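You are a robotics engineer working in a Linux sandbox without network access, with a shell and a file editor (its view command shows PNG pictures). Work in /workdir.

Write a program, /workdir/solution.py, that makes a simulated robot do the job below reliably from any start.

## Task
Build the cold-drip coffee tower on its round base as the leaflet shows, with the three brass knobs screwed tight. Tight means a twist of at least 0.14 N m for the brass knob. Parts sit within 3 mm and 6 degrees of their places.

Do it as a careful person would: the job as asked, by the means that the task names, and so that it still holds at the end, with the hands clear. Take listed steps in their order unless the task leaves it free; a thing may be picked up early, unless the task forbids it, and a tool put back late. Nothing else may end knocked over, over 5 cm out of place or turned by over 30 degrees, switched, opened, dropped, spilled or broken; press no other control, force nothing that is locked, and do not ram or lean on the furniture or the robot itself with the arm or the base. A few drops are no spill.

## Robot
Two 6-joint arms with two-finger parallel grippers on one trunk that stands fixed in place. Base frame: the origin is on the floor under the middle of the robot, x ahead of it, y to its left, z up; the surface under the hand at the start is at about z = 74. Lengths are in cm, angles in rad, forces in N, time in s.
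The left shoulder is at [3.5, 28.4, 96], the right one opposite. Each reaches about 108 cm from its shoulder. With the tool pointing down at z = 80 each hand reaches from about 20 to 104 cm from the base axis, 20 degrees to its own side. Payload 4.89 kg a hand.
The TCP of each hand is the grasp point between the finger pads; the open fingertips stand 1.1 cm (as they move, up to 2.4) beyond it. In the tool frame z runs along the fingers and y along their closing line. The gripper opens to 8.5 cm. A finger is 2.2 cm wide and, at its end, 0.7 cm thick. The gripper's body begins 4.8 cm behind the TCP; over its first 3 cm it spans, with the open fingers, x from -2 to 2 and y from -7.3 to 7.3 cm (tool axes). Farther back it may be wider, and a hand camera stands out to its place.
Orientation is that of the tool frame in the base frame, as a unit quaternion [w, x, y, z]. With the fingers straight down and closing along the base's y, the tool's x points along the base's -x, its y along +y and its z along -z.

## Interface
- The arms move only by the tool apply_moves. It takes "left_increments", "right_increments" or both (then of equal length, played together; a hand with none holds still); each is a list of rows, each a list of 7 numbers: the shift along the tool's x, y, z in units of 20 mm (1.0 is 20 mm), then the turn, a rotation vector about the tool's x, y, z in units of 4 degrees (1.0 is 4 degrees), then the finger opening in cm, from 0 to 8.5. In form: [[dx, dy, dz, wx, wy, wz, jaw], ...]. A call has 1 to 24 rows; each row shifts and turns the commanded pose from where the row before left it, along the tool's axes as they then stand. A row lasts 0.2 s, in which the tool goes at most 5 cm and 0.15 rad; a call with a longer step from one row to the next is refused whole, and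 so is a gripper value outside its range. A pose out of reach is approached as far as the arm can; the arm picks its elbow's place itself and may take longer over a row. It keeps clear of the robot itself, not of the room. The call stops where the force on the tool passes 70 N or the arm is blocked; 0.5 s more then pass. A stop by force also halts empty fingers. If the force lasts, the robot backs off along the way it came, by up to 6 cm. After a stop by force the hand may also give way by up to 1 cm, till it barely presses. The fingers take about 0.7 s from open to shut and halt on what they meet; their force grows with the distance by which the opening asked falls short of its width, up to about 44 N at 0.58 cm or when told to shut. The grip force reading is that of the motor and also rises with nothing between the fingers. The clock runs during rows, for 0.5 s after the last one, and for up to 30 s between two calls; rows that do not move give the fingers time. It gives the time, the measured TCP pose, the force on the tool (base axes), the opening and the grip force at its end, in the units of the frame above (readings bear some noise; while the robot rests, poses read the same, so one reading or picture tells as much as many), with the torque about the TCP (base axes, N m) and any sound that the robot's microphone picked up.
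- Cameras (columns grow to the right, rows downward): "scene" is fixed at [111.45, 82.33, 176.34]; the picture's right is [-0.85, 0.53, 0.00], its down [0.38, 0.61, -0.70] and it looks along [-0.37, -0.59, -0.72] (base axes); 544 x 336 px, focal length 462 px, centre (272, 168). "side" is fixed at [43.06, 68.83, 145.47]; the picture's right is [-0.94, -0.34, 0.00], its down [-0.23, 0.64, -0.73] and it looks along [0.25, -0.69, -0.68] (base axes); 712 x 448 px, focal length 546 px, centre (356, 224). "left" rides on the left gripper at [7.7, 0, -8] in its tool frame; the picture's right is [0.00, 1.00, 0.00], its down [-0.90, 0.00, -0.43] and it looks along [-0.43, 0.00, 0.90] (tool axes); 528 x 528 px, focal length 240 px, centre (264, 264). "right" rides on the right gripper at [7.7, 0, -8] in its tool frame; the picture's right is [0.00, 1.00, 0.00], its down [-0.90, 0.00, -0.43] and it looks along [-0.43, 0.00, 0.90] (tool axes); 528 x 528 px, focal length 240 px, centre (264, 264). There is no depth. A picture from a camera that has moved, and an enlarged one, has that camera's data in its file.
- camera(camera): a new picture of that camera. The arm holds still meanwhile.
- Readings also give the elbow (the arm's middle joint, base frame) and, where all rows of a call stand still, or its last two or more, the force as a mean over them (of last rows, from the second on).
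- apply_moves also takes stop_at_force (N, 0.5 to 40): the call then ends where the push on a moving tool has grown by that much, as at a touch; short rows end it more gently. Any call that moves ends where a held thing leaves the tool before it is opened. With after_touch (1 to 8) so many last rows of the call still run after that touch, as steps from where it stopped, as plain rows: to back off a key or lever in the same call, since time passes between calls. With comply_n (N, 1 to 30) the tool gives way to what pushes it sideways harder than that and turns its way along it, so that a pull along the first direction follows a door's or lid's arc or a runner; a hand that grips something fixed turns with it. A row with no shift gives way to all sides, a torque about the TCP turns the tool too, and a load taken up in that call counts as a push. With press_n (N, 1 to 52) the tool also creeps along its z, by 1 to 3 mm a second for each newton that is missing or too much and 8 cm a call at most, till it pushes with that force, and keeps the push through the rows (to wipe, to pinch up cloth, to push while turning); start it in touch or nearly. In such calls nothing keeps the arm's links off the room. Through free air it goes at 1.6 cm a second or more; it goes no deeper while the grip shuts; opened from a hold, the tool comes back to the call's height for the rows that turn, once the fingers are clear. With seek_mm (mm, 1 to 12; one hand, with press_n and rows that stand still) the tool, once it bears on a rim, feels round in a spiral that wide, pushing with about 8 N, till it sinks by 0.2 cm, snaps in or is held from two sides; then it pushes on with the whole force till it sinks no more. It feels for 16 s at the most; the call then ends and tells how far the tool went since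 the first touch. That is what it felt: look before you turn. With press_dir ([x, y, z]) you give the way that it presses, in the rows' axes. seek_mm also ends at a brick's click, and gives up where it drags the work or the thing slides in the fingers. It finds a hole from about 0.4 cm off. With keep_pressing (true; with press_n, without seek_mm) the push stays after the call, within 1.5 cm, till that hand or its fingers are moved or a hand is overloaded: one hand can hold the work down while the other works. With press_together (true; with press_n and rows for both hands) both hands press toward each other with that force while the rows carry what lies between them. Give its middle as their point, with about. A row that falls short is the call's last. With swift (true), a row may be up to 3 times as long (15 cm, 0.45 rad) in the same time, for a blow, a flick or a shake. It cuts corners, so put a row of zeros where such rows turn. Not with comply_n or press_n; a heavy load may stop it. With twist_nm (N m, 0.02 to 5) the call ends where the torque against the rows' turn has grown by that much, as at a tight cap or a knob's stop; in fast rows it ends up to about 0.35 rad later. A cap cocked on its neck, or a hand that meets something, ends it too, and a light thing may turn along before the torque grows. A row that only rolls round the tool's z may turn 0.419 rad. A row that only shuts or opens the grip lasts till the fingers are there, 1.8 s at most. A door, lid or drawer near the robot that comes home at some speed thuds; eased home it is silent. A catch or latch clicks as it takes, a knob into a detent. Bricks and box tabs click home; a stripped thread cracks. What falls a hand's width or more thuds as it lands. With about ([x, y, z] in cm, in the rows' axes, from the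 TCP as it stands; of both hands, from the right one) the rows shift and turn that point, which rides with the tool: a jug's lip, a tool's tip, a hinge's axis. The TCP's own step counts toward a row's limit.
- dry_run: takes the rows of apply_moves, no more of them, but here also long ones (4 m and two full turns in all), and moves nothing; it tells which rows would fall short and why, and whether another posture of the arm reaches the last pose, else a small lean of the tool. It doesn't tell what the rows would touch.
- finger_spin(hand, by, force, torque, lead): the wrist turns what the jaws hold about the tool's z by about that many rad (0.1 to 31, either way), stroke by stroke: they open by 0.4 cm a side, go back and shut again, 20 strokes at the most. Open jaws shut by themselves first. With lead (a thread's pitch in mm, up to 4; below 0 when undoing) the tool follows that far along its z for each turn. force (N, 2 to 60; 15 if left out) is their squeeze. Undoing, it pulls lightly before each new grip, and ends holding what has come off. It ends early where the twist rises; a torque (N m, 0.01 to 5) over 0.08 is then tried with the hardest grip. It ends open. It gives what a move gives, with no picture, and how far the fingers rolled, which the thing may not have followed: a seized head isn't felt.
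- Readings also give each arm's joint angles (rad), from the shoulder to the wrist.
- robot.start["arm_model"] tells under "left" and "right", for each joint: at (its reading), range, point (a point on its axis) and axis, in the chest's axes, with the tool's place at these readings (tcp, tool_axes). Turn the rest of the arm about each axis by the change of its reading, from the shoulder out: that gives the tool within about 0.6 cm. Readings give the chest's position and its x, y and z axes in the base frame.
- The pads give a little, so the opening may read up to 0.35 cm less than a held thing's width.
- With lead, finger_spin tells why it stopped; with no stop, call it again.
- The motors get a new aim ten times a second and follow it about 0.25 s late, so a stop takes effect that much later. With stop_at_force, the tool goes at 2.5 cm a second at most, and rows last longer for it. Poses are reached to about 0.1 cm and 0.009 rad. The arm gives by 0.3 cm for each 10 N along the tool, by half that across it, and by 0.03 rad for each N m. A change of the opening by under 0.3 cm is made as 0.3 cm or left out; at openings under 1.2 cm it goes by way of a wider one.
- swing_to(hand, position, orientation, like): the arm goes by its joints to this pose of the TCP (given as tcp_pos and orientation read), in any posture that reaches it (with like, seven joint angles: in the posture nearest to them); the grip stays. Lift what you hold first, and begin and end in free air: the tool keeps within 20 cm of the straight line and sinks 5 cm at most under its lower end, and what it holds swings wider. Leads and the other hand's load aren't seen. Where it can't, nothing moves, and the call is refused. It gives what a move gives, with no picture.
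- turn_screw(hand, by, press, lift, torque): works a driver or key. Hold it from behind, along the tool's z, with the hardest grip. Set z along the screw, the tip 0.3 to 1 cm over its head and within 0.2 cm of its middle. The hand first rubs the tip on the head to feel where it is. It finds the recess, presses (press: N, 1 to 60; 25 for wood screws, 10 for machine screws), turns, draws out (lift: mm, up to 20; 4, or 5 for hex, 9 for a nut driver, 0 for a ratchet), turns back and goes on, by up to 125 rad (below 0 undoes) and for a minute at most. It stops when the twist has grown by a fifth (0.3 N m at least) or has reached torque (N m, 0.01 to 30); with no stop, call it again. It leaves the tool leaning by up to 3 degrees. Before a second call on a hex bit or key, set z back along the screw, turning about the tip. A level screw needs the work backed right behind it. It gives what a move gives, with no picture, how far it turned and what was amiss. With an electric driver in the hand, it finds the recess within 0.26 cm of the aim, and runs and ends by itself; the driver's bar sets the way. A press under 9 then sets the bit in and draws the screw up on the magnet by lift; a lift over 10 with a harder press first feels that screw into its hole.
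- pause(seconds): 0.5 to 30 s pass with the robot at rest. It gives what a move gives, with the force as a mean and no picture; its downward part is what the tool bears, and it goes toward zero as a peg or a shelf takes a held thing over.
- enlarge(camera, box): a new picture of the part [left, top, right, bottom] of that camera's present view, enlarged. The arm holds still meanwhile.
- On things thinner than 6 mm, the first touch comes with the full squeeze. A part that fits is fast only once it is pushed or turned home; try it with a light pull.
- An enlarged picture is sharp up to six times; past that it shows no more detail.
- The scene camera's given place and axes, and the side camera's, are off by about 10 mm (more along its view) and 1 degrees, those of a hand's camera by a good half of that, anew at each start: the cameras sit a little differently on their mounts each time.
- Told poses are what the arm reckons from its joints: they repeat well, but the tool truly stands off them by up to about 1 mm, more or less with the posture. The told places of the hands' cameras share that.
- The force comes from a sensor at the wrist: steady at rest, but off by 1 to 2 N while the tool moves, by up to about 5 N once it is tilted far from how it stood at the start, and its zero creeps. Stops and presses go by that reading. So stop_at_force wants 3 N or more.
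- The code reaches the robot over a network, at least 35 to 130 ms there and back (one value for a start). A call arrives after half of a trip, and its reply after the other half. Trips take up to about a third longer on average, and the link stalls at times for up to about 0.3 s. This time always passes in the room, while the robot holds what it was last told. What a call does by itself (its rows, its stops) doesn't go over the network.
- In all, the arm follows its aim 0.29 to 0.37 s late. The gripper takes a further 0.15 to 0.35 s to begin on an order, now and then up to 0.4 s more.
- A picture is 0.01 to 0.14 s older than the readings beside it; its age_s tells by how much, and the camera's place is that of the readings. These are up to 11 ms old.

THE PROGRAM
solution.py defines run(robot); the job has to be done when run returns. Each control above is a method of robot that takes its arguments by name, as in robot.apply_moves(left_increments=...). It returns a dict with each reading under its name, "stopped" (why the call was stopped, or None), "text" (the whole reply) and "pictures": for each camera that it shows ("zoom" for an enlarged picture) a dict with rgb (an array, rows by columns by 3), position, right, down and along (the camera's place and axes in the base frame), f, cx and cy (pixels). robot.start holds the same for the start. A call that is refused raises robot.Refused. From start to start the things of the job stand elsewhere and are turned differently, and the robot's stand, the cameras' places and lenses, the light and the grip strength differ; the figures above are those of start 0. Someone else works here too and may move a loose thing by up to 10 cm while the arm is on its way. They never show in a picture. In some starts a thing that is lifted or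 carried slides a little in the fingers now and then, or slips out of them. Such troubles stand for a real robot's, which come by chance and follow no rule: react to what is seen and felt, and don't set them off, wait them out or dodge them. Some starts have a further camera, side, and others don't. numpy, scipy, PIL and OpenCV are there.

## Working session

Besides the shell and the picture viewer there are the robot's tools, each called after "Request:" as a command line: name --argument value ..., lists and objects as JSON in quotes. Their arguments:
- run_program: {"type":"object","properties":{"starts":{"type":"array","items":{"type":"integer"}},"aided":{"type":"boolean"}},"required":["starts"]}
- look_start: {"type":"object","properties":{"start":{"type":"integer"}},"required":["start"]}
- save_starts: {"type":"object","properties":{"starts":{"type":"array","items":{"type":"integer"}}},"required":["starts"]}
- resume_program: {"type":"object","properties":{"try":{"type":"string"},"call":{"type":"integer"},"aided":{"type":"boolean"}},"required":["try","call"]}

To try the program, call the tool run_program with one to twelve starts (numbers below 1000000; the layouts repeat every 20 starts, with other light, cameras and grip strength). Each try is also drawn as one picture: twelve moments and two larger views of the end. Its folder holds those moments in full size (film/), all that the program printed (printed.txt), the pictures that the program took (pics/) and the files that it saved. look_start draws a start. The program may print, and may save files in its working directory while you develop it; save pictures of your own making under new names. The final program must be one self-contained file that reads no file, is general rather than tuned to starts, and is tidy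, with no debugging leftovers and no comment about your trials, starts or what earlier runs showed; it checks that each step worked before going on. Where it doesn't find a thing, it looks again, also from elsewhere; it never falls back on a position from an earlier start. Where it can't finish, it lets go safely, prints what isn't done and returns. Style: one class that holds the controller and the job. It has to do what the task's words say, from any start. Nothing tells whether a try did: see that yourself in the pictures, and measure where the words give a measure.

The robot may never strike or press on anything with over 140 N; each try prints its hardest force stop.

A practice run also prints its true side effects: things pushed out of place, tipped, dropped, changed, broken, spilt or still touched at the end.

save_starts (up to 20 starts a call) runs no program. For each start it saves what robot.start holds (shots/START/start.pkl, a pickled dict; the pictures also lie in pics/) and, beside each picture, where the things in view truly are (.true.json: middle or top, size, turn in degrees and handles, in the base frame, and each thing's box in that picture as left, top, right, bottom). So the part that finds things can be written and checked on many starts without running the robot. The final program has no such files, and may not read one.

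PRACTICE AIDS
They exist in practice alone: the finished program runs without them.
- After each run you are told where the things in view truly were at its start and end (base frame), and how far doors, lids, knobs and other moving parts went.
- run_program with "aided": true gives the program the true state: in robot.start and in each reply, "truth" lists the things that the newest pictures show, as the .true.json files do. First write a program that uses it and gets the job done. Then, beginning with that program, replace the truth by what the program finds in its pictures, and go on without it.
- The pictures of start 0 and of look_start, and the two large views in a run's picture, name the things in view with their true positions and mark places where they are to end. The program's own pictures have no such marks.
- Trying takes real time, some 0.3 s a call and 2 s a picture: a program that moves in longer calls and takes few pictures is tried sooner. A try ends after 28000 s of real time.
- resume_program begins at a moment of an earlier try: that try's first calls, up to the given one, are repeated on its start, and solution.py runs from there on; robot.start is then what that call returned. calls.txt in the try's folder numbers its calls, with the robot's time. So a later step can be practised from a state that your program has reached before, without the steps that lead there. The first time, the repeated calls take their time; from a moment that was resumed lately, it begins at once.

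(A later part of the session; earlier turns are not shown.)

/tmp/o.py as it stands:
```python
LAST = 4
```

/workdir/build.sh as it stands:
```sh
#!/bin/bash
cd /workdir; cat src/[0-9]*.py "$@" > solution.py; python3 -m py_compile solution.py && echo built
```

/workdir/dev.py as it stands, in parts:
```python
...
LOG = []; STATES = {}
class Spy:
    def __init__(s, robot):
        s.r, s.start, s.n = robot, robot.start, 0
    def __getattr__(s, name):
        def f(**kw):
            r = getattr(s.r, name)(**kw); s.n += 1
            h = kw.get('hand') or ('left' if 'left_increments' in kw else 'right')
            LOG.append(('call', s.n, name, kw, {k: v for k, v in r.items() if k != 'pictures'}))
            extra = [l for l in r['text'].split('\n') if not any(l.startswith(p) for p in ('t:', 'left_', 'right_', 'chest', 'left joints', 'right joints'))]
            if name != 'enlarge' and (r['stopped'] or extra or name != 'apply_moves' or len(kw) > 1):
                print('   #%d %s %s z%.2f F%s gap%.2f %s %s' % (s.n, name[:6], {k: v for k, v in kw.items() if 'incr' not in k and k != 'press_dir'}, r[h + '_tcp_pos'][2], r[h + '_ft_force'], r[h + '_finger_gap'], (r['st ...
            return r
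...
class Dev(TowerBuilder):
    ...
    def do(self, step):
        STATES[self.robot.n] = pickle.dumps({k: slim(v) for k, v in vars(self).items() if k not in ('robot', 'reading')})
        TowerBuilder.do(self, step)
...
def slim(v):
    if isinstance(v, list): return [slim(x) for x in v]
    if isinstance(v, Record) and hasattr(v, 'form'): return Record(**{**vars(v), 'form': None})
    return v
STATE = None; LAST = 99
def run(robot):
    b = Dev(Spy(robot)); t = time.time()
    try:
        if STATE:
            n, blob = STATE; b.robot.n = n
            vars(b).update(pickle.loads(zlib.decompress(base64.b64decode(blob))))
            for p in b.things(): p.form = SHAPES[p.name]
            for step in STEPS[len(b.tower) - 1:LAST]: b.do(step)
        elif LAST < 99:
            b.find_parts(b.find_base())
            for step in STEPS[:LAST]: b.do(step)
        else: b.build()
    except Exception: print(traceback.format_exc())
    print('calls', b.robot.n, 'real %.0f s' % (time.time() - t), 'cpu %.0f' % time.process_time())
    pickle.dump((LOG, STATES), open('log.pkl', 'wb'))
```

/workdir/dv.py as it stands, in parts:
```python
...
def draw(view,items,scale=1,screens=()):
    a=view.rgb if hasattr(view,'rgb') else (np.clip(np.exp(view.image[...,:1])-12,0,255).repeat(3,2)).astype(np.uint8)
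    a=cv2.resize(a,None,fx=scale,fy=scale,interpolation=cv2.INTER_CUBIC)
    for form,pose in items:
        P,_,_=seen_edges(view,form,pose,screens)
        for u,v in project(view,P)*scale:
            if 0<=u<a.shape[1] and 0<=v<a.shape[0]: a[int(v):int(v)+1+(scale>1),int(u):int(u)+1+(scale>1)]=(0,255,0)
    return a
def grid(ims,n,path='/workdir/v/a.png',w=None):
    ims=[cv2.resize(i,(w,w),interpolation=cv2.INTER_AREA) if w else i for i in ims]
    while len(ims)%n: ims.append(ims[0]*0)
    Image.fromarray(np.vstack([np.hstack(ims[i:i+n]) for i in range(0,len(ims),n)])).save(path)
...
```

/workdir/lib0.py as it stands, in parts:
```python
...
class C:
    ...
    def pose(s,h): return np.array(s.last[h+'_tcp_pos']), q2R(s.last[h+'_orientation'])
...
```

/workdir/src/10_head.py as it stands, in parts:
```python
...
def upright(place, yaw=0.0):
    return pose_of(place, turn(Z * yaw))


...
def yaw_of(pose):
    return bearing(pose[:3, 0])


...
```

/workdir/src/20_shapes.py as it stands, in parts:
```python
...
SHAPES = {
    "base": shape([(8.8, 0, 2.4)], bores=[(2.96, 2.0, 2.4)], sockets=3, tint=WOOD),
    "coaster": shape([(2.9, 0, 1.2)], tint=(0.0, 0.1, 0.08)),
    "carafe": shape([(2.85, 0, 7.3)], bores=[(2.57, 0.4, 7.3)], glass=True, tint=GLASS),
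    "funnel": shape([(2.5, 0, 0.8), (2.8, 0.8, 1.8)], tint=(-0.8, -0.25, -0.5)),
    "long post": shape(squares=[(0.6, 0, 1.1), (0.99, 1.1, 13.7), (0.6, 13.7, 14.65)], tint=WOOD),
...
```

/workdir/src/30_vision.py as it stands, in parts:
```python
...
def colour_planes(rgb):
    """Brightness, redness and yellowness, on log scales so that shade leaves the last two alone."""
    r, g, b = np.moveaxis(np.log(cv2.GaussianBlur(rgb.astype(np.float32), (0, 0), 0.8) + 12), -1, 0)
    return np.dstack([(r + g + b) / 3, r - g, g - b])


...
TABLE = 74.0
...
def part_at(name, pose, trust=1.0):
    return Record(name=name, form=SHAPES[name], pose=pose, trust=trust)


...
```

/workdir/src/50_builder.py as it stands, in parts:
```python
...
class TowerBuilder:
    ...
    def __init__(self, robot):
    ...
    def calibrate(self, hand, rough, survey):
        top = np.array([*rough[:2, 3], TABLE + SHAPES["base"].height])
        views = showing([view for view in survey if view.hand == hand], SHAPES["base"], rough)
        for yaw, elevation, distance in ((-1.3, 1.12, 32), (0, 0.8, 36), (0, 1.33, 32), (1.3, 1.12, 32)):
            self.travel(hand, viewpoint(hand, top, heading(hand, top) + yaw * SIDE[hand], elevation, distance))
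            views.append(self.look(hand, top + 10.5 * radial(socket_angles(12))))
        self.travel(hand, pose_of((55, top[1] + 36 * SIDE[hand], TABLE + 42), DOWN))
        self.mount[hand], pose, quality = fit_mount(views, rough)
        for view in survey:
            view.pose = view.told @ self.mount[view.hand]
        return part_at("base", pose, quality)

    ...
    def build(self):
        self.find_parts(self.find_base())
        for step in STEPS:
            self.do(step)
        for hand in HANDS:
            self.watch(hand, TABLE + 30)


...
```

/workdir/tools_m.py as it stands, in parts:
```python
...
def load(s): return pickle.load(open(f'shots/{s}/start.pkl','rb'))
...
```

```bash
cd /workdir && cat > res.py <<'E'
#!/usr/bin/env python3
import sys,pickle,zlib,base64,subprocess
run,n,last=sys.argv[1],int(sys.argv[2]),int(sys.argv[3])
L,S=pickle.load(open(f'runs/{run}/log.pkl','rb'))
open('/tmp/o.py','w').write('STATE = (%d, %r); LAST = %d\n'%(n,base64.b64encode(zlib.compress(S[n])).decode(),last)+(sys.argv[4] if len(sys.argv)>4 else '')+'\n')
subprocess.run(['./build.sh','dev.py','/tmp/o.py'])
E
chmod +x res.py
python3 - <<'E'
s=open('/workdir/src/50_builder.py').read()
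s=s.replace('return part_at("base", pose, quality)','return part_at("base", upright([*pose[:2, 3], TABLE], yaw_of(pose)), quality)')
open('/workdir/src/50_builder.py','w').write(s)
s=open('/workdir/dev.py').read()
s=s.replace("(r['stopped'] or '')[:60], ' | '.join(extra)[:300]))","(r['stopped'] or '')[:18], ' | '.join(e for e in extra if 'changed by as much' not in e)[:400]))")
s=s.replace("if name != 'enlarge' and (r['stopped'] or extra or name != 'apply_moves' or len(kw) > 1):","if name != 'enlarge' and (r['stopped'] or extra or name != 'apply_moves' or 'press_n' in kw):")
s=s.replace("""            n, blob = STATE; b.robot.n = n
""","""            n, blob = STATE; b.robot.n = n; 
""")
s=s.replace("""        STATES[self.robot.n] = pickle.dumps({k: slim(v) for k, v in vars(self).items() if k not in ('robot', 'reading')})""","""        STATES[self.robot.n] = pickle.dumps({k: slim(v) for k, v in vars(self).items() if k not in ('robot',) and k != 'reading'} | {'reading': {k: v for k, v in self.reading.items() if k != 'pictures'}})""")
s=s.replace("    def __init__(s, robot):\n        s.r, s.start, s.n = robot, robot.start, 0","    def __init__(s, robot):\n        s.r, s.start, s.n = robot, robot.start, 0\n        if 'left_orientation' not in s.start: s.start = pickle.loads(zlib.decompress(base64.b64decode(STATE[1])))['reading']")
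s=s.replace("    pickle.dump((LOG, STATES), open('log.pkl', 'wb'))","    pickle.dump((LOG, STATES), open('log.pkl', 'wb')); print('\\n' * 30 if TERSE else '')")
s=s.replace("STATE = None;","TERSE = False; STATE = None;")
open('/workdir/dev.py','w').write(s)
E
echo "" > /tmp/o.py; ./build.sh dev.py /tmp/o.py
```

```text
built
```

Request:
run_program --starts '[1]'

```text
start 1: the program ran to its end; ended at 750 s after 359 calls; force stops 0; side effects: none; picture: runs/012_start1/film.png
truly, at the start (base frame, cm): tower base middle [66.4, -1.9, 75.2], turned -103.0 degrees; long post middle [63.7, 31.9, 83.2], turned -102.0 degrees; long post middle [62.4, 26.1, 83.2], turned -102.0 degrees; long post middle [61.2, 20.2, 83.2], turned -102.0 degrees; short post middle [57.8, 33.2, 82.4], turned -102.0 degrees; short post middle [56.6, 27.3, 82.4], turned -102.0 degrees; short post middle [55.3, 21.5, 82.4], turned -102.0 degrees; middle shelf middle [76.2, 26.2, 76.3], turned -105.0 degrees; top shelf middle [75.2, -30.1, 76.0], turned -104.0 degrees; cork coaster middle [83.5, 6.0, 74.6], turned -46.0 degrees; drip carafe middle [51.9, -2.8, 77.6], turned -94.0 degrees; funnel lid middle [45.3, -11.2, 74.9], turned 49.0 degrees; brew cylinder middle [52.3, -24.9, 78.3], turned 99.0 degrees; coffee basket middle [43.0, -23.5, 77.3], turned -117.0 degrees; shower disk middle [62.3, -40.9, 74.8], turned 44.0 degrees; water flask middle [47.6, -33.0, 79.0], turned 163.0 degrees
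truly, at the end (base frame, cm): tower base middle [66.4, -1.9, 75.2], turned -103.0 degrees; long post middle [62.1, -6.4, 82.6], turned -44.0 degrees; long post middle [64.6, 4.0, 82.6], turned -164.0 degrees; long post middle [72.4, -3.3, 82.6], turned -104.0 degrees; short post middle [70.7, 2.6, 95.7], turned -43.0 degrees; short post middle [60.4, -0.4, 95.7], turned 163.0 degrees; short post middle [68.2, -7.9, 95.7], turned -164.0 degrees; middle shelf middle [66.4, -1.9, 89.6], turned -104.0 degrees; top shelf middle [66.4, -1.9, 100.5], turned -44.0 degrees; cork coaster middle [66.5, -2.0, 76.6], turned -59.0 degrees; drip carafe middle [66.6, -2.0, 80.8], turned -87.0 degrees; funnel lid middle [66.6, -2.0, 84.7], turned 56.0 degrees; brew cylinder middle [66.4, -1.9, 91.0], turned 105.0 degrees; coffee basket middle [66.5, -2.0, 93.1], turned -110.0 degrees; water flask middle [47.6, -33.0, 79.0], turned 163.0 degrees; valve stem middle [61.7, 36.7, 81.1], turned -102.0 degrees
0.]
      fit short post [330] q0.67 d[-0.88 -0.36 -0.23] r[-0. -0.  0.]
      fit short post [329] q0.24 d[-0.67  0.8  -0.  ] r[0.  0.  0.1]
      fit short post [330] q0.92 d[ 2.   -0.09 -1.05] r[ 0. -0. -0.]
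      fit top shelf [329, 330] q0.89 d[ 0.33 -0.18 -0.2 ] r[-0.1 -0.1 -0.1]
      over seat -0.03
   #334 apply_ {'press_n': 12.0} z102.00 F[-1.3, -1.1, 9.9] gap5.81  
      release over seat -0.03
      fit top shelf [337] q0.97 d[-0.6  -0.67 -0.02] r[-0.   0.  -0.5]
== knob #337 t589 left grade 6.6 pick [68.1 12.8 76.7] lean [ 0. -0.] yaw -60 place yaw -33 (0.0s)
      fit knob [340] q0.80 d[0.46 0.26 0.  ] r[-0. -0.  0.]
      fit knob [343] q0.83 d[-0.11 -0.45  0.  ] r[-0. -0. -0.]
      gap 2.06 F[0.3, 0.1, 1.1]
      fit top shelf [348] q0.93 d[0.3  1.16 0.  ] r[-0.   0.   0.3]
      fit top shelf [349] q0.95 d[-0.08 -1.45 -1.06] r[ 0. -0. -0.]
      fit knob [348, 349] q0.80 d[-0.78  0.43  1.33] r[-0. -0.  0.]
      fit top shelf [351] q0.92 d[-0.22 -0.15  0.  ] r[-0.   0.  -0.1]
      fit top shelf [352] q0.95 d[ 0.17 -1.4  -1.01] r[ 0. -0. -0.]
      fit knob [351, 352] q0.84 d[-0.02  0.   -0.01] r[0.  0.1 0. ]
   #354 apply_ {'stop_at_force': 5.0} z104.54 F[0.0, 0.3, 1.1] gap2.06 stopped in row 16  
      over seat 0.65
   #355 finger {'hand': 'left', 'by': 31.0, 'force': 15.0, 'torque': 0.2, 'lead': 1.0} z104.33 F[0.3, 0.6, 0.3] gap3.18  fingers rolled: 18.151 | strokes: 7
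   #356 finger {'hand': 'left', 'by': 31.0, 'force': 15.0, 'torque': 0.2, 'lead': 1.0} z104.32 F[0.3, 0.4, 0.5] gap3.18  fingers rolled: 15.882 | strokes: 6
      release over seat 0.43
      fit knob [359] q0.82 d[ 1.42  0.12 -0.  ] r[ 0. -0. -0.]
Traceback (most recent call last):
  File "solution.py", line 1219, in run
    else: b.build()
          ~~~~~~~^^
  File "solution.py", line 1132, in build
    self.do(step)
    ~~~~~~~^^^^^^
  File "solution.py", line 1194, in do
    TowerBuilder.do(self, step)
    ~~~~~~~~~~~~~~~^^^^^^^^^^^^
  File "solution.py", line 1118, in do
    plan = self.plan(step)
  File "solution.py", line 1189, in plan
    t = time.time(); p = TowerBuilder.plan(self, step); s = steering(p.hand, p.part.pose @ p.grip); e = steering(p.hand, self.seat(step) @ upright(0 * Z, p.turn) @ p.grip)
                         ~~~~~~~~~~~~~~~~~^^^^^^^^^^^^
  File "solution.py", line 1006, in plan
    raise RuntimeError(f"neither hand can take the {step.name} to its place")
RuntimeError: neither hand can take the knob to its place

calls 359 real 946 s cpu 46
```

```bash
cd /workdir; sed -n '/== long post/,$p' runs/012_start1/printed.txt | cut -c1-150 | sed 's/^ *//; s/  */ /g; s/fit //' | head -190 | tail -160
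```

```text
long post [136] q0.96 d[ 0.19 -0.18 -0. ] r[ 0. -0. -1.6]
long post [139] q0.95 d[ 0.7 -0.19 -0. ] r[ 0. -0. -0.4]
gap 1.99 F[0.0, 0.2, 1.1]
base [144] q0.80 d[-0.55 0.31 0. ] r[ 0. -0. 0.1]
base [145] q0.75 d[ 0.06 -0.13 -1.01] r[ 0. -0. -0.]
long post [144, 145] q0.83 d[-0.57 1.01 -1.25] r[ 0.1 -0.3 -0. ]
base [147] q0.80 d[ 0.07 0.02 -0.01] r[0. 0. 0.2]
base [148] q0.78 d[ 0.03 -0.07 -1.04] r[ 0. -0. -0.]
long post [147, 148] q0.81 d[ 0.19 0.08 -0.13] r[-0. -0.1 -0. ]
#150 apply_ {'stop_at_force': 5.0} z88.67 F[0.2, 0.2, 1.3] gap1.99 stopped in row 19 
over seat 0.10
#151 apply_ {'press_n': 12.0} z88.67 F[-1.7, 0.3, 11.7] gap1.99 
release over seat 0.10
long post [154] q0.88 d[-0.92 -0.75 -0. ] r[ 0. -0. -0.6]
== middle shelf #154 t266 left grade 8.1 pick [74.9 21.4 77.8] lean [ 0. -0.] yaw -15 place yaw -14 (0.1s)
middle shelf [157] q0.94 d[-0.06 -0.1 0.43] r[-0.1 0.1 -0.2]
middle shelf [160] q0.95 d[-0.17 0.02 -0.02] r[-0.1 0.1 0. ]
gap 5.84 F[0.3, 0.1, 0.6]
long post [165] q0.14 d[ 0.4 -0.26 0. ] r[-0. -0. 0.]
long post [166] q0.36 d[-0.71 -0.12 -0.37] r[-0. -0. -0.]
long post [165] q0.48 d[-0.23 0.7 -0. ] r[0. 0. 0.1]
long post [166] q0.81 d[ 0.13 0.38 -1.01] r[ 0. 0. -0.]
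long post [165] q0.06 d[-0.04 0.02 -0. ] r[-0. 0. -0.]
long post [166] q0.74 d[ 0.43 0.27 -1.17] r[-0. -0. -0.]
middle shelf [165, 166] q0.93 d[-0.73 0.42 -0.15] r[ 0. -0.3 0.7]
long post [168] q0.14 d[ 0.21 -0.05 0. ] r[0. 0. 0.]
long post [169] q0.28 d[ 0.04 -0.38 -0.52] r[-0. 0. 0.]
long post [168] q0.33 d[-0.1 0.03 0. ] r[ 0. -0. -0.2]
long post [169] q0.85 d[ 0.24 0.29 -1.08] r[ 0. 0. -0.]
long post [168] q0.00 d[-0. 0.15 -0. ] r[ 0. 0. -0.]
long post [169] q0.77 d[ 0.62 0.47 -0.58] r[-0. -0. -0.]
middle shelf [168, 169] q0.91 d[-0.11 0.06 -0.46] r[-0. 0.1 0.1]
#171 apply_ {'stop_at_force': 5.0} z91.13 F[-0.2, -0.1, 0.6] gap5.84 stopped in row 18 
over seat -0.07
#172 apply_ {'press_n': 12.0} z91.12 F[-1.3, 0.5, 11.5] gap5.84 
release over seat -0.07
middle shelf [175] q0.97 d[-0.02 -0.55 -0.04] r[0. 0. 0.1]
== brew cylinder #175 t299 right grade 8.2 pick [ 52.3 -24.9 82. ] lean [0. 0.] yaw 20 place yaw 26 (0.0s)
brew cylinder [178] q0.58 d[-0.28 0.47 0.01] r[ 0. -0. -0.]
brew cylinder [181] q0.59 d[0. 0.04 0.01] r[ 0. -0. -0.]
gap 4.58 F[0.0, -0.1, 0.3]
middle shelf [186] q0.80 d[-0.09 -0.11 -0.02] r[-0. 0. 0.1]
middle shelf [187] q0.90 d[ 0.54 1.61 -0.47] r[-0. -0. -0.]
brew cylinder [186, 187] q0.57 d[-0.22 0.09 1.45] r[ 0.5 -0.6 -0. ]
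middle shelf [189] q0.80 d[-0.16 -0.22 -0.02] r[-0. 0. 0.]
middle shelf [190] q0.90 d[ 0.77 1.77 -0.46] r[-0. -0. -0.]
brew cylinder [189, 190] q0.55 d[-0.15 0.39 -0.2 ] r[ 0.3 -0.1 -0. ]
#192 apply_ {'stop_at_force': 5.0} z98.00 F[-0.5, 0.1, 0.5] gap4.58 stopped in row 14 
over seat 3.14
middle shelf [194] q0.80 d[ 0.17 0.06 -0.03] r[-0. 0. 0.]
middle shelf [195] q0.90 d[ 0.61 1.7 -0.46] r[-0. -0. -0.]
brew cylinder [194, 195] q0.55 d[ 0.1 -0.41 -0.91] r[-0.4 0.2 -0. ]
over seat -0.16
#199 apply_ {'press_n': 12.0} z94.78 F[-0.2, 0.0, 9.9] gap4.58 
release over seat -0.17
brew cylinder [202] q0.68 d[-0.33 -0.5 -0.01] r[ 0. -0. 0.]
== basket #202 t345 left grade 7.4 pick [ 42.9 -23.5 80.9] lean [0. 0.] yaw -40 place yaw -34 (0.0s)
basket [205] q0.90 d[ 0.69 0.3 -0. ] r[-0. -0. -0.]
basket [208] q0.86 d[-0.19 0.05 0. ] r[-0. -0. 0.]
gap 4.97 F[0.2, 0.3, 1.1]
brew cylinder [214] q0.68 d[0.28 1.31 0. ] r[-0. -0. 0.]
brew cylinder [215] q0.40 d[ 0.51 -0.84 -2.08] r[-0. 0. -0.]
basket [214, 215] q0.75 d[-0.79 0.71 1.75] r[-0.2 -0.1 0. ]
brew cylinder [217] q0.68 d[-0.09 0.06 0. ] r[-0. -0. 0.]
brew cylinder [218] q0.41 d[ 0.44 -0.94 -2.1 ] r[ 0. 0. -0.]
basket [217, 218] q0.78 d[-0.02 0.14 -0.83] r[0.3 0.3 0. ]
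#221 apply_ {'stop_at_force': 5.0} z96.74 F[0.3, 0.6, 1.3] gap4.97 stopped in row 24 
over seat -0.07
#222 apply_ {'press_n': 12.0} z96.73 F[0.9, -0.3, 10.1] gap4.97 
release over seat -0.08
basket [225] q0.84 d[ 0.57 -0.62 -0.01] r[-0. -0. 0.]
== shower disk #225 t390 right grade 7.3 pick [ 62.3 -40.9 77. ] lean [0. 0.] yaw 0 place yaw 26 (0.0s)
shower disk [228] q0.94 d[-0.18 0.34 -0.01] r[-0. 0. 0.]
shower disk [231] q0.94 d[ 0.12 0.08 -0.01] r[-0. 0. 0.]
gap 5.00 F[-0.2, -0.4, 0.5]
basket [237] q0.79 d[-0.02 -0.83 -0. ] r[ 0. -0. 0.]
basket [238] q0.85 d[ 0.59 1.09 -1.92] r[-0. 0. -0.]
shower disk [237, 238] q0.71 d[-0.19 0.08 1.07] r[ 0.3 -0.7 0. ]
basket [240] q0.80 d[-0.07 -0.11 -0. ] r[-0. -0. 0.]
basket [241] q0.82 d[ 0.73 0.98 -2.1 ] r[-0. 0. -0.]
shower disk [240, 241] q0.75 d[ 0.01 -0.29 0.06] r[ 0.1 -0.2 -0. ]
#243 apply_ {'stop_at_force': 5.0} z98.87 F[0.0, -0.2, 0.6] gap5.00 stopped in row 16 
over seat 0.06
#244 apply_ {'press_n': 12.0} z98.86 F[-1.3, -1.5, 10.4] gap5.00 
release over seat 0.05
shower disk [247] q0.92 d[-0.19 -0.22 -0.01] r[-0. 0. -0.]
== short post #247 t426 left grade 7.4 pick [56.5 27.4 86.3] lean [-0. 0.] yaw 78 place yaw -14 (0.0s)
short post [251] q0.93 d[ 0.59 -0.37 -0. ] r[ 0. -0. 0.1]
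short post [254] q0.91 d[ 0.18 0.21 -0.01] r[ 0. -0. -0.2]
gap 1.99 F[-0.3, 0.1, 0.6]
middle shelf [260] q0.92 d[ 0.11 0.82 -0. ] r[-0. -0. 0.]
middle shelf [261] q0.86 d[-0.17 -1.21 -1.24] r[-0. -0. -0.]
short post [260, 261] q0.90 d[-1.96 0.02 1. ] r[-0.3 0.2 0.1]
middle shelf [263] q0.95 d[ 0.42 -0.18 0. ] r[-0. 0. -0.1]
middle shelf [264] q0.85 d[-0.58 -1.11 -1.18] r[-0. -0. -0.]
short post [263, 264] q0.91 d[ 0.69 0.04 -0.15] r[-0.1 0. 0. ]
#266 apply_ {'stop_at_force': 5.0} z99.72 F[0.3, 0.1, 1.0] gap1.99 stopped in row 19 
over seat 0.08
#267 apply_ {'press_n': 12.0} z99.71 F[-1.2, 0.3, 11.2] gap1.99 
release over seat 0.07
short post [270] q0.92 d[-0.33 -0.09 -0. ] r[-0. -0. -0.3]
== short post #270 t470 left grade 7.9 pick [55.2 21.5 86.3] lean [-0. -0.] yaw -11 place yaw -74 (0.0s)
short post [272] q0.94 d[ 0.72 -0.3 -0. ] r[ 0. -0. -1.2]
short post [275] q0.94 d[ 0.04 0.22 -0.01] r[ 0. -0. -0.1]
gap 1.99 F[-0.4, 0.3, 0.7]
middle shelf [281] q0.97 d[0.38 0.47 0. ] r[0. 0. 0.1]
middle shelf [282] q0.81 d[-0.8 -1.31 -1.27] r[-0. -0. -0.]
short post [281, 282] q0.87 d[-0.49 0.78 1.32] r[ 0. 0.1 -0. ]
middle shelf [284] q0.98 d[ 0.05 0.01 -0. ] r[ 0. 0. -0.]
middle shelf [285] q0.83 d[-0.87 -1.4 -1.2 ] r[ 0. -0. -0.]
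short post [284, 285] q0.77 d[-0.09 -0.61 1.09] r[-0.7 0. -0. ]
#287 apply_ {'stop_at_force': 5.0} z99.67 F[-0.8, 0.6, 2.0] gap1.99 stopped in row 19 
over seat 0.19
#288 apply_ {'press_n': 12.0} z99.62 F[-0.3, 0.1, 11.7] gap1.99 
release over seat 0.13
short post [291] q0.94 d[ 0.52 0.3 -0. ] r[-0. -0. -0.6]
== short post #291 t505 left grade 7.1 pick [57.8 33.2 86.3] lean [0. 0.] yaw -11 place yaw 46 (0.0s)
short post [293] q0.92 d[ 0.72 -0.12 -0. ] r[ 0. -0. -1.1]
short post [296] q0.92 d[ 0.1 0.17 -0. ] r[ 0. -0. -0.1]
gap 1.99 F[0.2, 0.2, 0.8]
middle shelf [302] q0.97 d[-0.67 -0.99 0.01] r[ 0. -0. 0.1]
middle shelf [303] q0.77 d[-0.18 -0.6 -1.28] r[ 0. -0. -0.]
short post [302, 303] q0.75 d[-1.26 -0.97 1.78] r[-0.2 0.4 -0. ]
middle shelf [305] q0.98 d[ 0.19 0.38 -0. ] r[-0. -0. 0.1]
middle shelf [306] q0.77 d[-0.4 -0.93 -1.21] r[ 0. -0. -0.]
short post [305, 306] q0.78 d[ 0.94 1.21 -0. ] r[ 0.2 -0.3 -0. ]
over seat 0.03
#309 apply_ {'press_n': 12.0} z99.57 F[-1.0, 1.2, 11.5] gap1.99 
release over seat 0.02
short post [312] q0.90 d[ 0.31 -0.17 -0. ] r[ 0. -0. 0.]
== top shelf #312 t542 right grade 7.9 pick [ 76.7 -25.2 77.1] lean [-2. 9.] yaw -15 place yaw 47 (0.1s)
top shelf [317] q0.93 d[0.04 0.17 1.03] r[-0.2 -0.1 0.5]
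top shelf [320] q0.94 d[ 0.14 -0.15 0.3 ] r[ 0. -0.1 0. ]
gap 5.81 F[0.7, -0.5, -0.2]
short post [326] q0.14 d[-0.09 0.03 0. ] r[ 0. 0. -0.]
short post [327] q0.93 d[ 0.45 -0.91 -1.73] r[ 0. -0. 0.]
short post [326] q0.16 d[ 0.71 -0.96 0. ] r[-0. -0. -0.1]
short post [327] q0.48 d[-0.64 -0.47 -0.03] r[ 0. -0. 0.]
short post [326] q0.17 d[-0.57 0.2 -0. ] r[-0. 0. 0.]
short post [327] q0.93 d[ 1.64 0.07 -1.36] r[ 0. -0. -0.]
top shelf [326, 327] q0.89 d[-0.38 -0.13 0.01] r[-0.2 0. 0. ]
short post [329] q0.13 d[ 0.57 -0.39 -0. ] r[-0. 0. -0.1]
short post [330] q0.92 d[-0.14 -0.73 -1.76] r[ 0. -0. 0.]
short post [329] q0.14 d[ 0.12 0.29 -0. ] r[ 0. -0. 0.]
short post [330] q0.67 d[-0.88 -0.36 -0.23] r[-0. -0. 0.]
short post [329] q0.24 d[-0.67 0.8 -0. ] r[0. 0. 0.1]
short post [330] q0.92 d[ 2. -0.09 -1.05] r[ 0. -0. -0.]
top shelf [329, 330] q0.89 d[ 0.33 -0.18 -0.2 ] r[-0.1 -0.1 -0.1]
over seat -0.03
#334 apply_ {'press_n': 12.0} z102.00 F[-1.3, -1.1, 9.9] gap5.81 
release over seat -0.03
top shelf [337] q0.97 d[-0.6 -0.67 -0.02] r[-0. 0. -0.5]
== knob #337 t589 left grade 6.6 pick [68.1 12.8 76.7] lean [ 0. -0.] yaw -60 place yaw -33 (0.0s)
knob [340] q0.80 d[0.46 0.26 0. ] r[-0. -0. 0.]
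knob [343] q0.83 d[-0.11 -0.45 0. ] r[-0. -0. -0.]
gap 2.06 F[0.3, 0.1, 1.1]
top shelf [348] q0.93 d[0.3 1.16 0. ] r[-0. 0. 0.3]
top shelf [349] q0.95 d[-0.08 -1.45 -1.06] r[ 0. -0. -0.]
knob [348, 349] q0.80 d[-0.78 0.43 1.33] r[-0. -0. 0.]
top shelf [351] q0.92 d[-0.22 -0.15 0. ] r[-0. 0. -0.1]
```

View /workdir/runs/012_start1/film.png

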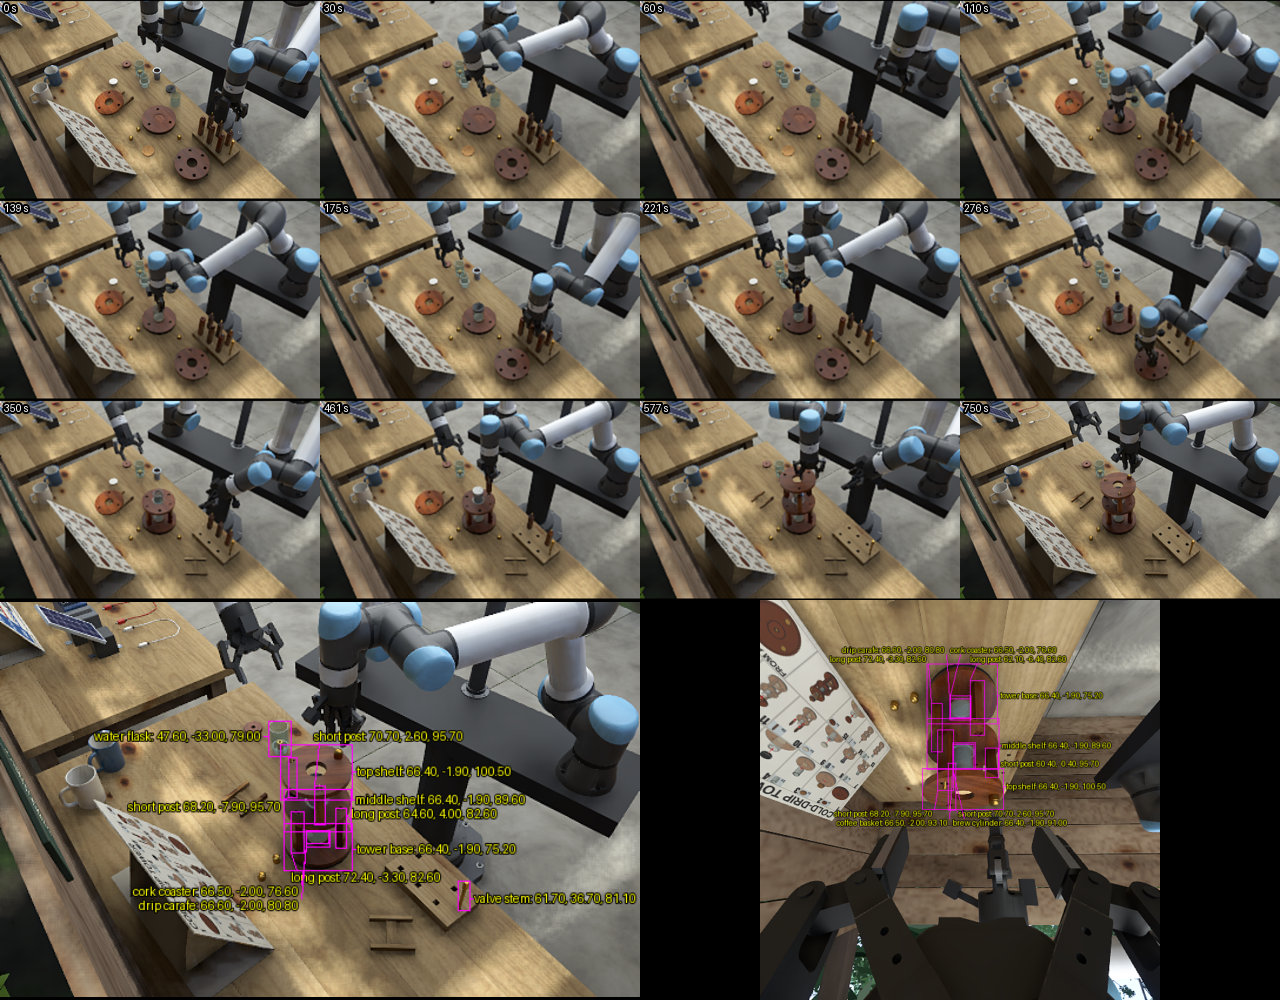

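```bash
cd /workdir && cat > lg.py <<'E'
from dv import *
def load(run):
    L,S=pickle.load(open(f'/workdir/runs/{run}/log.pkl','rb')); return L,S
def view_of(run,d):
    v=Record(**d); v.rgb=np.array(Image.open(f'/workdir/runs/{run}/pics/{v.n:03d}_zoom.png').convert('RGB')); v.image=colour_planes(v.rgb); return v
def views(run,L): return {e[1]['n']:e[1] for e in L if e[0]=='view'}
def show(run,ns,w=None,cols=4,scale=1):
    L,S=load(run); ims=[]
    for n in ns:
        fs=[e for e in L if e[0]=='fit' and any(v['n']==n for v in e[1])]
        if not fs: ims.append(view_of(run,views(run,L)[n]).rgb); continue
        a=None
        for e in fs:
            v=view_of(run,[v for v in e[1] if v['n']==n][0])
            if a is not None: v.rgb=a
            a=draw(v,[(SHAPES[e[2]],e[4][0])],1,[part_at(*t) for t in e[8]])
        ims.append(a)
    grid([i[::-1,::-1] for i in ims],min(cols,len(ims)),w=w)
if __name__=='__main__':
    import sys; show(sys.argv[1],[int(x) for x in sys.argv[2:]],cols=3 if len(sys.argv)<9 else 4,w=None if len(sys.argv)<9 else 440)
E
python3 - <<'E'
from lg import *
L,S=load('012_start1'); print(list(S))
for e in L:
    if e[0]=='call' and e[1] in (355,356): print({k:v for k,v in e[4].items() if 'right' not in k and k!='text'}); print(e[4]['text'][-330:])
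E
python3 lg.py 012_start1 351 352 359 329 330 189
```

```text
[31, 52, 72, 92, 113, 134, 154, 175, 202, 225, 247, 270, 291, 312, 337, 359]
{'stopped': None, 't': 684.2, 'left_tcp_pos': [60.46, -0.48, 104.33], 'left_orientation': [-0.008, 0.998, 0.062, -0.001], 'left_ft_force': [0.3, 0.6, 0.3], 'left_mean force': [0.25, 0.58, 0.28], 'left_moment': [-0.1, 0.03, -0.01], 'left_finger_gap': 3.18, 'left_finger_force': 0.1, 'left_joint angles': [0.471, 0.469, 0.0, 1.236, 1.693, 1.583, -2.546], 'left_elbow': [22.8, 32.61, 133.89], 'chest position': [0.0, -0.01, 96.0], 'chest axes': [[1.0, 0.0, 0.0], [0.0, 1.0, 0.0], [0.0, 0.0, 1.0]], 'fingers rolled': 18.151, 'strokes': 7}
 0.31, 1.28]
right_moment: [-0.18, 0.17, 0.05]
right_finger_gap: 8.5
right_finger_force: 0.0
right_joint angles: [-0.201, 0.003, 0.0, 1.735, 1.794, 0.848, -1.48]
right_elbow: [6.29, -41.29, 138.51]
chest position: [0.0, -0.01, 96.0]
chest axes: [[1.0, 0.0, 0.0], [0.0, 1.0, 0.0], [0.0, 0.0, 1.0]]
fingers rolled: 18.151
strokes: 7
{'stopped': None, 't': 747.3, 'left_tcp_pos': [60.52, -0.6, 104.32], 'left_orientation': [-0.002, 1.0, -0.022, 0.001], 'left_ft_force': [0.3, 0.4, 0.5], 'left_mean force': [0.23, 0.32, 0.44], 'left_moment': [-0.05, 0.04, -0.01], 'left_finger_gap': 3.18, 'left_finger_force': 0.0, 'left_joint angles': [0.469, 0.466, 0.0, 1.244, 1.71, 1.576, -2.714], 'left_elbow': [22.71, 32.69, 134.0], 'chest position': [0.0, -0.01, 96.0], 'chest axes': [[1.0, 0.0, 0.0], [0.0, 1.0, 0.0], [0.0, 0.0, 1.0]], 'fingers rolled': 15.882, 'strokes': 6}
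 0.32, 1.37]
right_moment: [-0.17, 0.19, 0.06]
right_finger_gap: 8.5
right_finger_force: 0.1
right_joint angles: [-0.201, 0.003, 0.0, 1.735, 1.794, 0.848, -1.48]
right_elbow: [6.29, -41.29, 138.51]
chest position: [0.0, -0.01, 96.0]
chest axes: [[1.0, 0.0, 0.0], [0.0, 1.0, 0.0], [0.0, 0.0, 1.0]]
fingers rolled: 15.882
strokes: 6Traceback (most recent call last):
  File "/workdir/lg.py", line 20, in <module>
    import sys; show(sys.argv[1],[int(x) for x in sys.argv[2:]],cols=3 if len(sys.argv)<9 else 4,w=None if len(sys.argv)<9 else 440)
                ~~~~^^^^^^^^^^^^^^^^^^^^^^^^^^^^^^^^^^^^^^^^^^^^^^^^^^^^^^^^^^^^^^^^^^^^^^^^^^^^^^^^^^^^^^^^^^^^^^^^^^^^^^^^^^^^^^^^
  File "/workdir/lg.py", line 14, in show
    v=view_of(run,[v for v in e[1] if v['n']==n][0])
  File "/workdir/lg.py", line 5, in view_of
    v=Record(**d); v.rgb=np.array(Image.open(f'/workdir/runs/{run}/pics/{v.n:03d}_zoom.png').convert('RGB')); v.image=colour_planes(v.rgb); return v
                                  ~~~~~~~~~~^^^^^^^^^^^^^^^^^^^^^^^^^^^^^^^^^^^^^^^^^^^^^^^^
    fp = builtins.open(filename, "rb")
FileNotFoundError: [Errno 2] No such file or directory: '/workdir/runs/012_start1/pics/351_zoom.png'
```

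View /workdir/v/a.png

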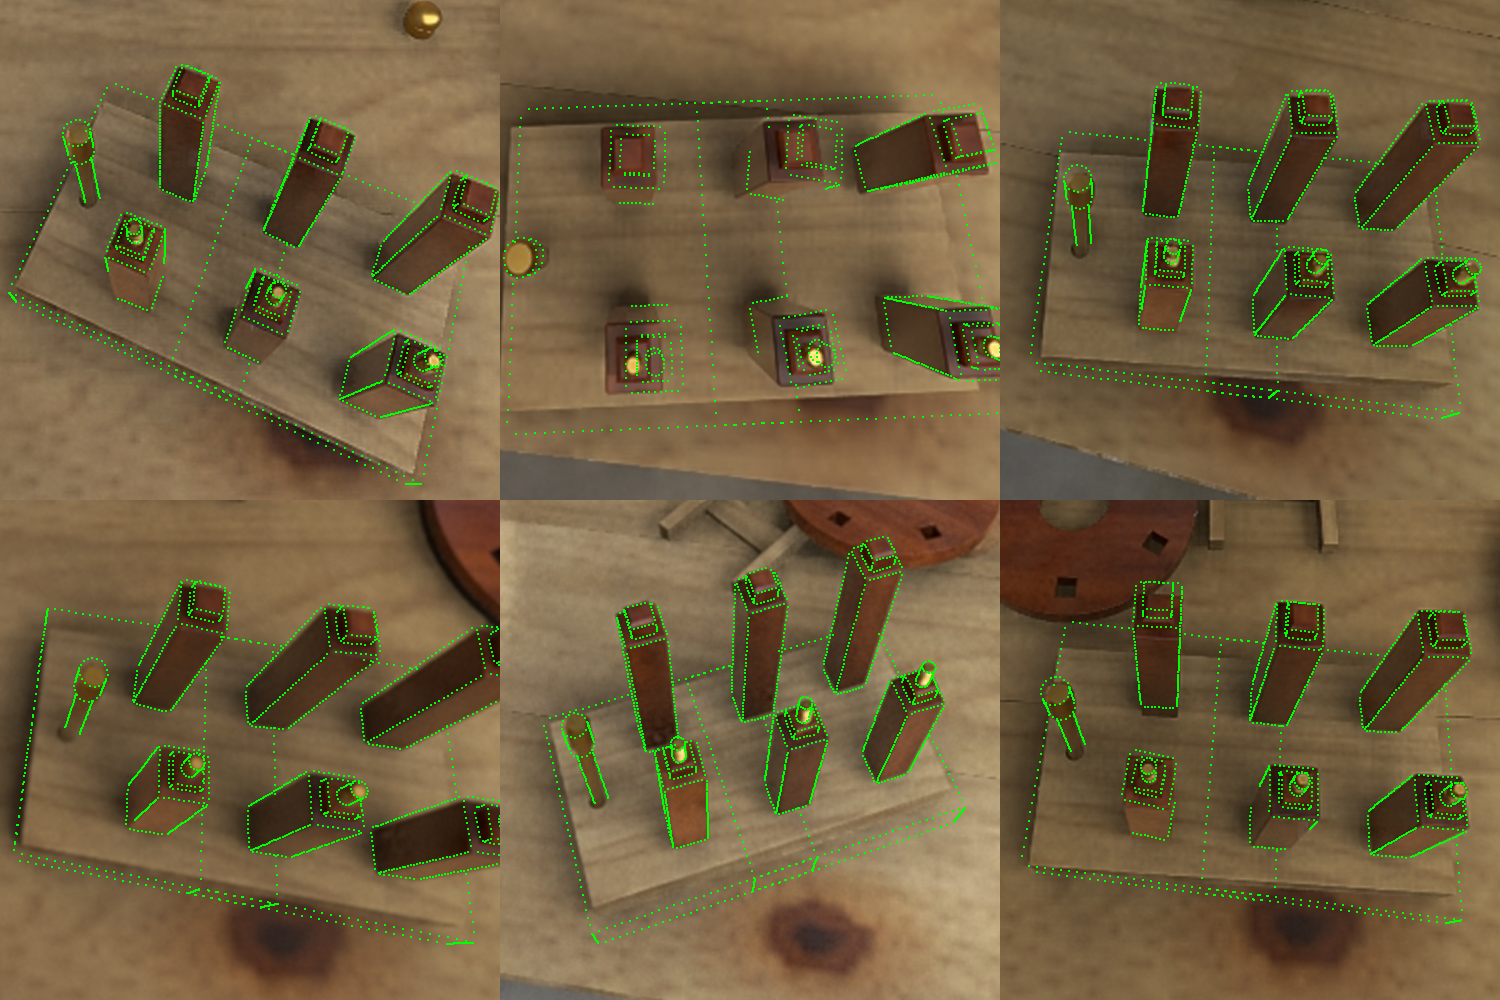

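```bash
cd /workdir && ls runs/012_start1/pics | grep png | tr '\n' ' '; tail -8 runs/012_start1/calls.txt; ls -la runs/012_start1 runs/012_start1/film | head -40
```

```text
000_left.png 000_right.png 000_scene.png 000_side.png 004_zoom.png 006_zoom.png 008_zoom.png 011_zoom.png 013_zoom.png 015_zoom.png 018_zoom.png 020_zoom.png 023_zoom.png 025_zoom.png 030_zoom.png 032_zoom.png 035_zoom.png 037_zoom.png 043_zoom.png 047_zoom.png 053_zoom.png 054_zoom.png 057_zoom.png 058_zoom.png 065_zoom.png 068_zoom.png 071_zoom.png 077_zoom.png 078_zoom.png 080_zoom.png 081_zoom.png 089_zoom.png 091_zoom.png 095_zoom.png 101_zoom.png 102_zoom.png 104_zoom.png 105_zoom.png 112_zoom.png 114_zoom.png 118_zoom.png 125_zoom.png 126_zoom.png 128_zoom.png 129_zoom.png 136_zoom.png 138_zoom.png 142_zoom.png 149_zoom.png 150_zoom.png 152_zoom.png 153_zoom.png 160_zoom.png 162_zoom.png 165_zoom.png 171_zoom.png 172_zoom.png 174_zoom.png 175_zoom.png 182_zoom.png 185_zoom.png 189_zoom.png 194_zoom.png 195_zoom.png 197_zoom.png 198_zoom.png 205_zoom.png 208_zoom.png 212_zoom.png 217_zoom.png 218_zoom.png 220_zoom.png 221_zoom.png 226_zoom.png 227_zoom.png 234_zoom.png 238_zoom.png 241_zoom.png 248_zoom.png 249_zoom.png 251_zoom.png 252_zoom.png 260_zoom.png 263_zoom.png 266_zoom.png 273_zoom.png 274_zoom.png 276_zoom.png 277_zoom.png 283_zoom.png 288_zoom.png 291_zoom.png 297_zoom.png 298_zoom.png 300_zoom.png 301_zoom.png 308_zoom.png 310_zoom.png 313_zoom.png 320_zoom.png 321_zoom.png 323_zoom.png 324_zoom.png 330_zoom.png 332_zoom.png 335_zoom.png 342_zoom.png 343_zoom.png 345_zoom.png 346_zoom.png 352_zoom.png 358_zoom.png 361_zoom.png 367_zoom.png 368_zoom.png 370_zoom.png 371_zoom.png 379_zoom.png 382_zoom.png 385_zoom.png 391_zoom.png 392_zoom.png 394_zoom.png 395_zoom.png 404_zoom.png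 352 613.3 s enlarge
353 614.8 s apply_moves
354 618.5 s apply_moves
355 684.2 s finger_spin
356 747.3 s finger_spin
357 748.3 s apply_moves
358 749.6 s apply_moves
359 749.7 s enlarge
runs/012_start1:
total 3020
drwxr-xr-x  4 agent agent    4096 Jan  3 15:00 .
drwxr-xr-x 31 agent agent    4096 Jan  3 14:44 ..
-rw-r--r--  1 agent agent    7979 Jan  1  1970 calls.txt
drwxr-xr-x  2 agent agent    4096 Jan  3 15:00 film
-rw-r--r--  1 agent agent 1861154 Jan  1  1970 film.png
-rw-r--r--  1 agent agent 1112580 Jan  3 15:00 log.pkl
drwxr-xr-x  2 agent agent   12288 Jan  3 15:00 pics
-rw-r--r--  1 agent agent   17237 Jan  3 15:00 printed.txt
-rw-r--r--  1 agent agent   60937 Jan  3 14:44 solution.py

runs/012_start1/film:
total 3840
drwxr-xr-x 2 agent agent   4096 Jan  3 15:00 .
drwxr-xr-x 4 agent agent   4096 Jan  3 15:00 ..
-rw-r--r-- 1 agent agent 387916 Jan  1  1970 00_0s.png
-rw-r--r-- 1 agent agent 311329 Jan  1  1970 01_30s.png
-rw-r--r-- 1 agent agent 311770 Jan  1  1970 02_60s.png
-rw-r--r-- 1 agent agent 314140 Jan  1  1970 03_110s.png
-rw-r--r-- 1 agent agent 314383 Jan  1  1970 04_139s.png
-rw-r--r-- 1 agent agent 315113 Jan  1  1970 05_175s.png
-rw-r--r-- 1 agent agent 313850 Jan  1  1970 06_221s.png
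-rw-r--r-- 1 agent agent 314515 Jan  1  1970 07_276s.png
-rw-r--r-- 1 agent agent 314290 Jan  1  1970 08_350s.png
-rw-r--r-- 1 agent agent 312206 Jan  1  1970 09_461s.png
-rw-r--r-- 1 agent agent 309983 Jan  1  1970 10_577s.png
-rw-r--r-- 1 agent agent 382243 Jan  1  1970 11_750s.png
```

```bash
cd /workdir && python3 - <<'E'
s=open('lg.py').read()
s=s.replace("""    v=Record(**d); v.rgb=np.array(Image.open(f'/workdir/runs/{run}/pics/{v.n:03d}_zoom.png').convert('RGB'))""","""    v=Record(**d); v.rgb=np.array(Image.open(path_of(run,v.n)).convert('RGB'))""")
s=s.replace("def view_of","""import functools,os
@functools.cache
def paths(run):
    ns=[e[1] for e in load(run)[0] if e[0]=='call' and e[2]=='enlarge']
    fs=sorted(glob.glob(f'/workdir/runs/{run}/pics/*_zoom.png'),key=lambda f:int(os.path.basename(f).split('_')[0]))
    if len(fs)!=len(ns): print('count',len(fs),len(ns))
    return dict(zip(ns[::-1],fs[::-1]))
def path_of(run,n): return paths(run)[n]
def view_of""",1)
open('lg.py','w').write(s)
E
python3 lg.py 012_start1 351 352 359 329 330 189
```

```text
(no output)
```

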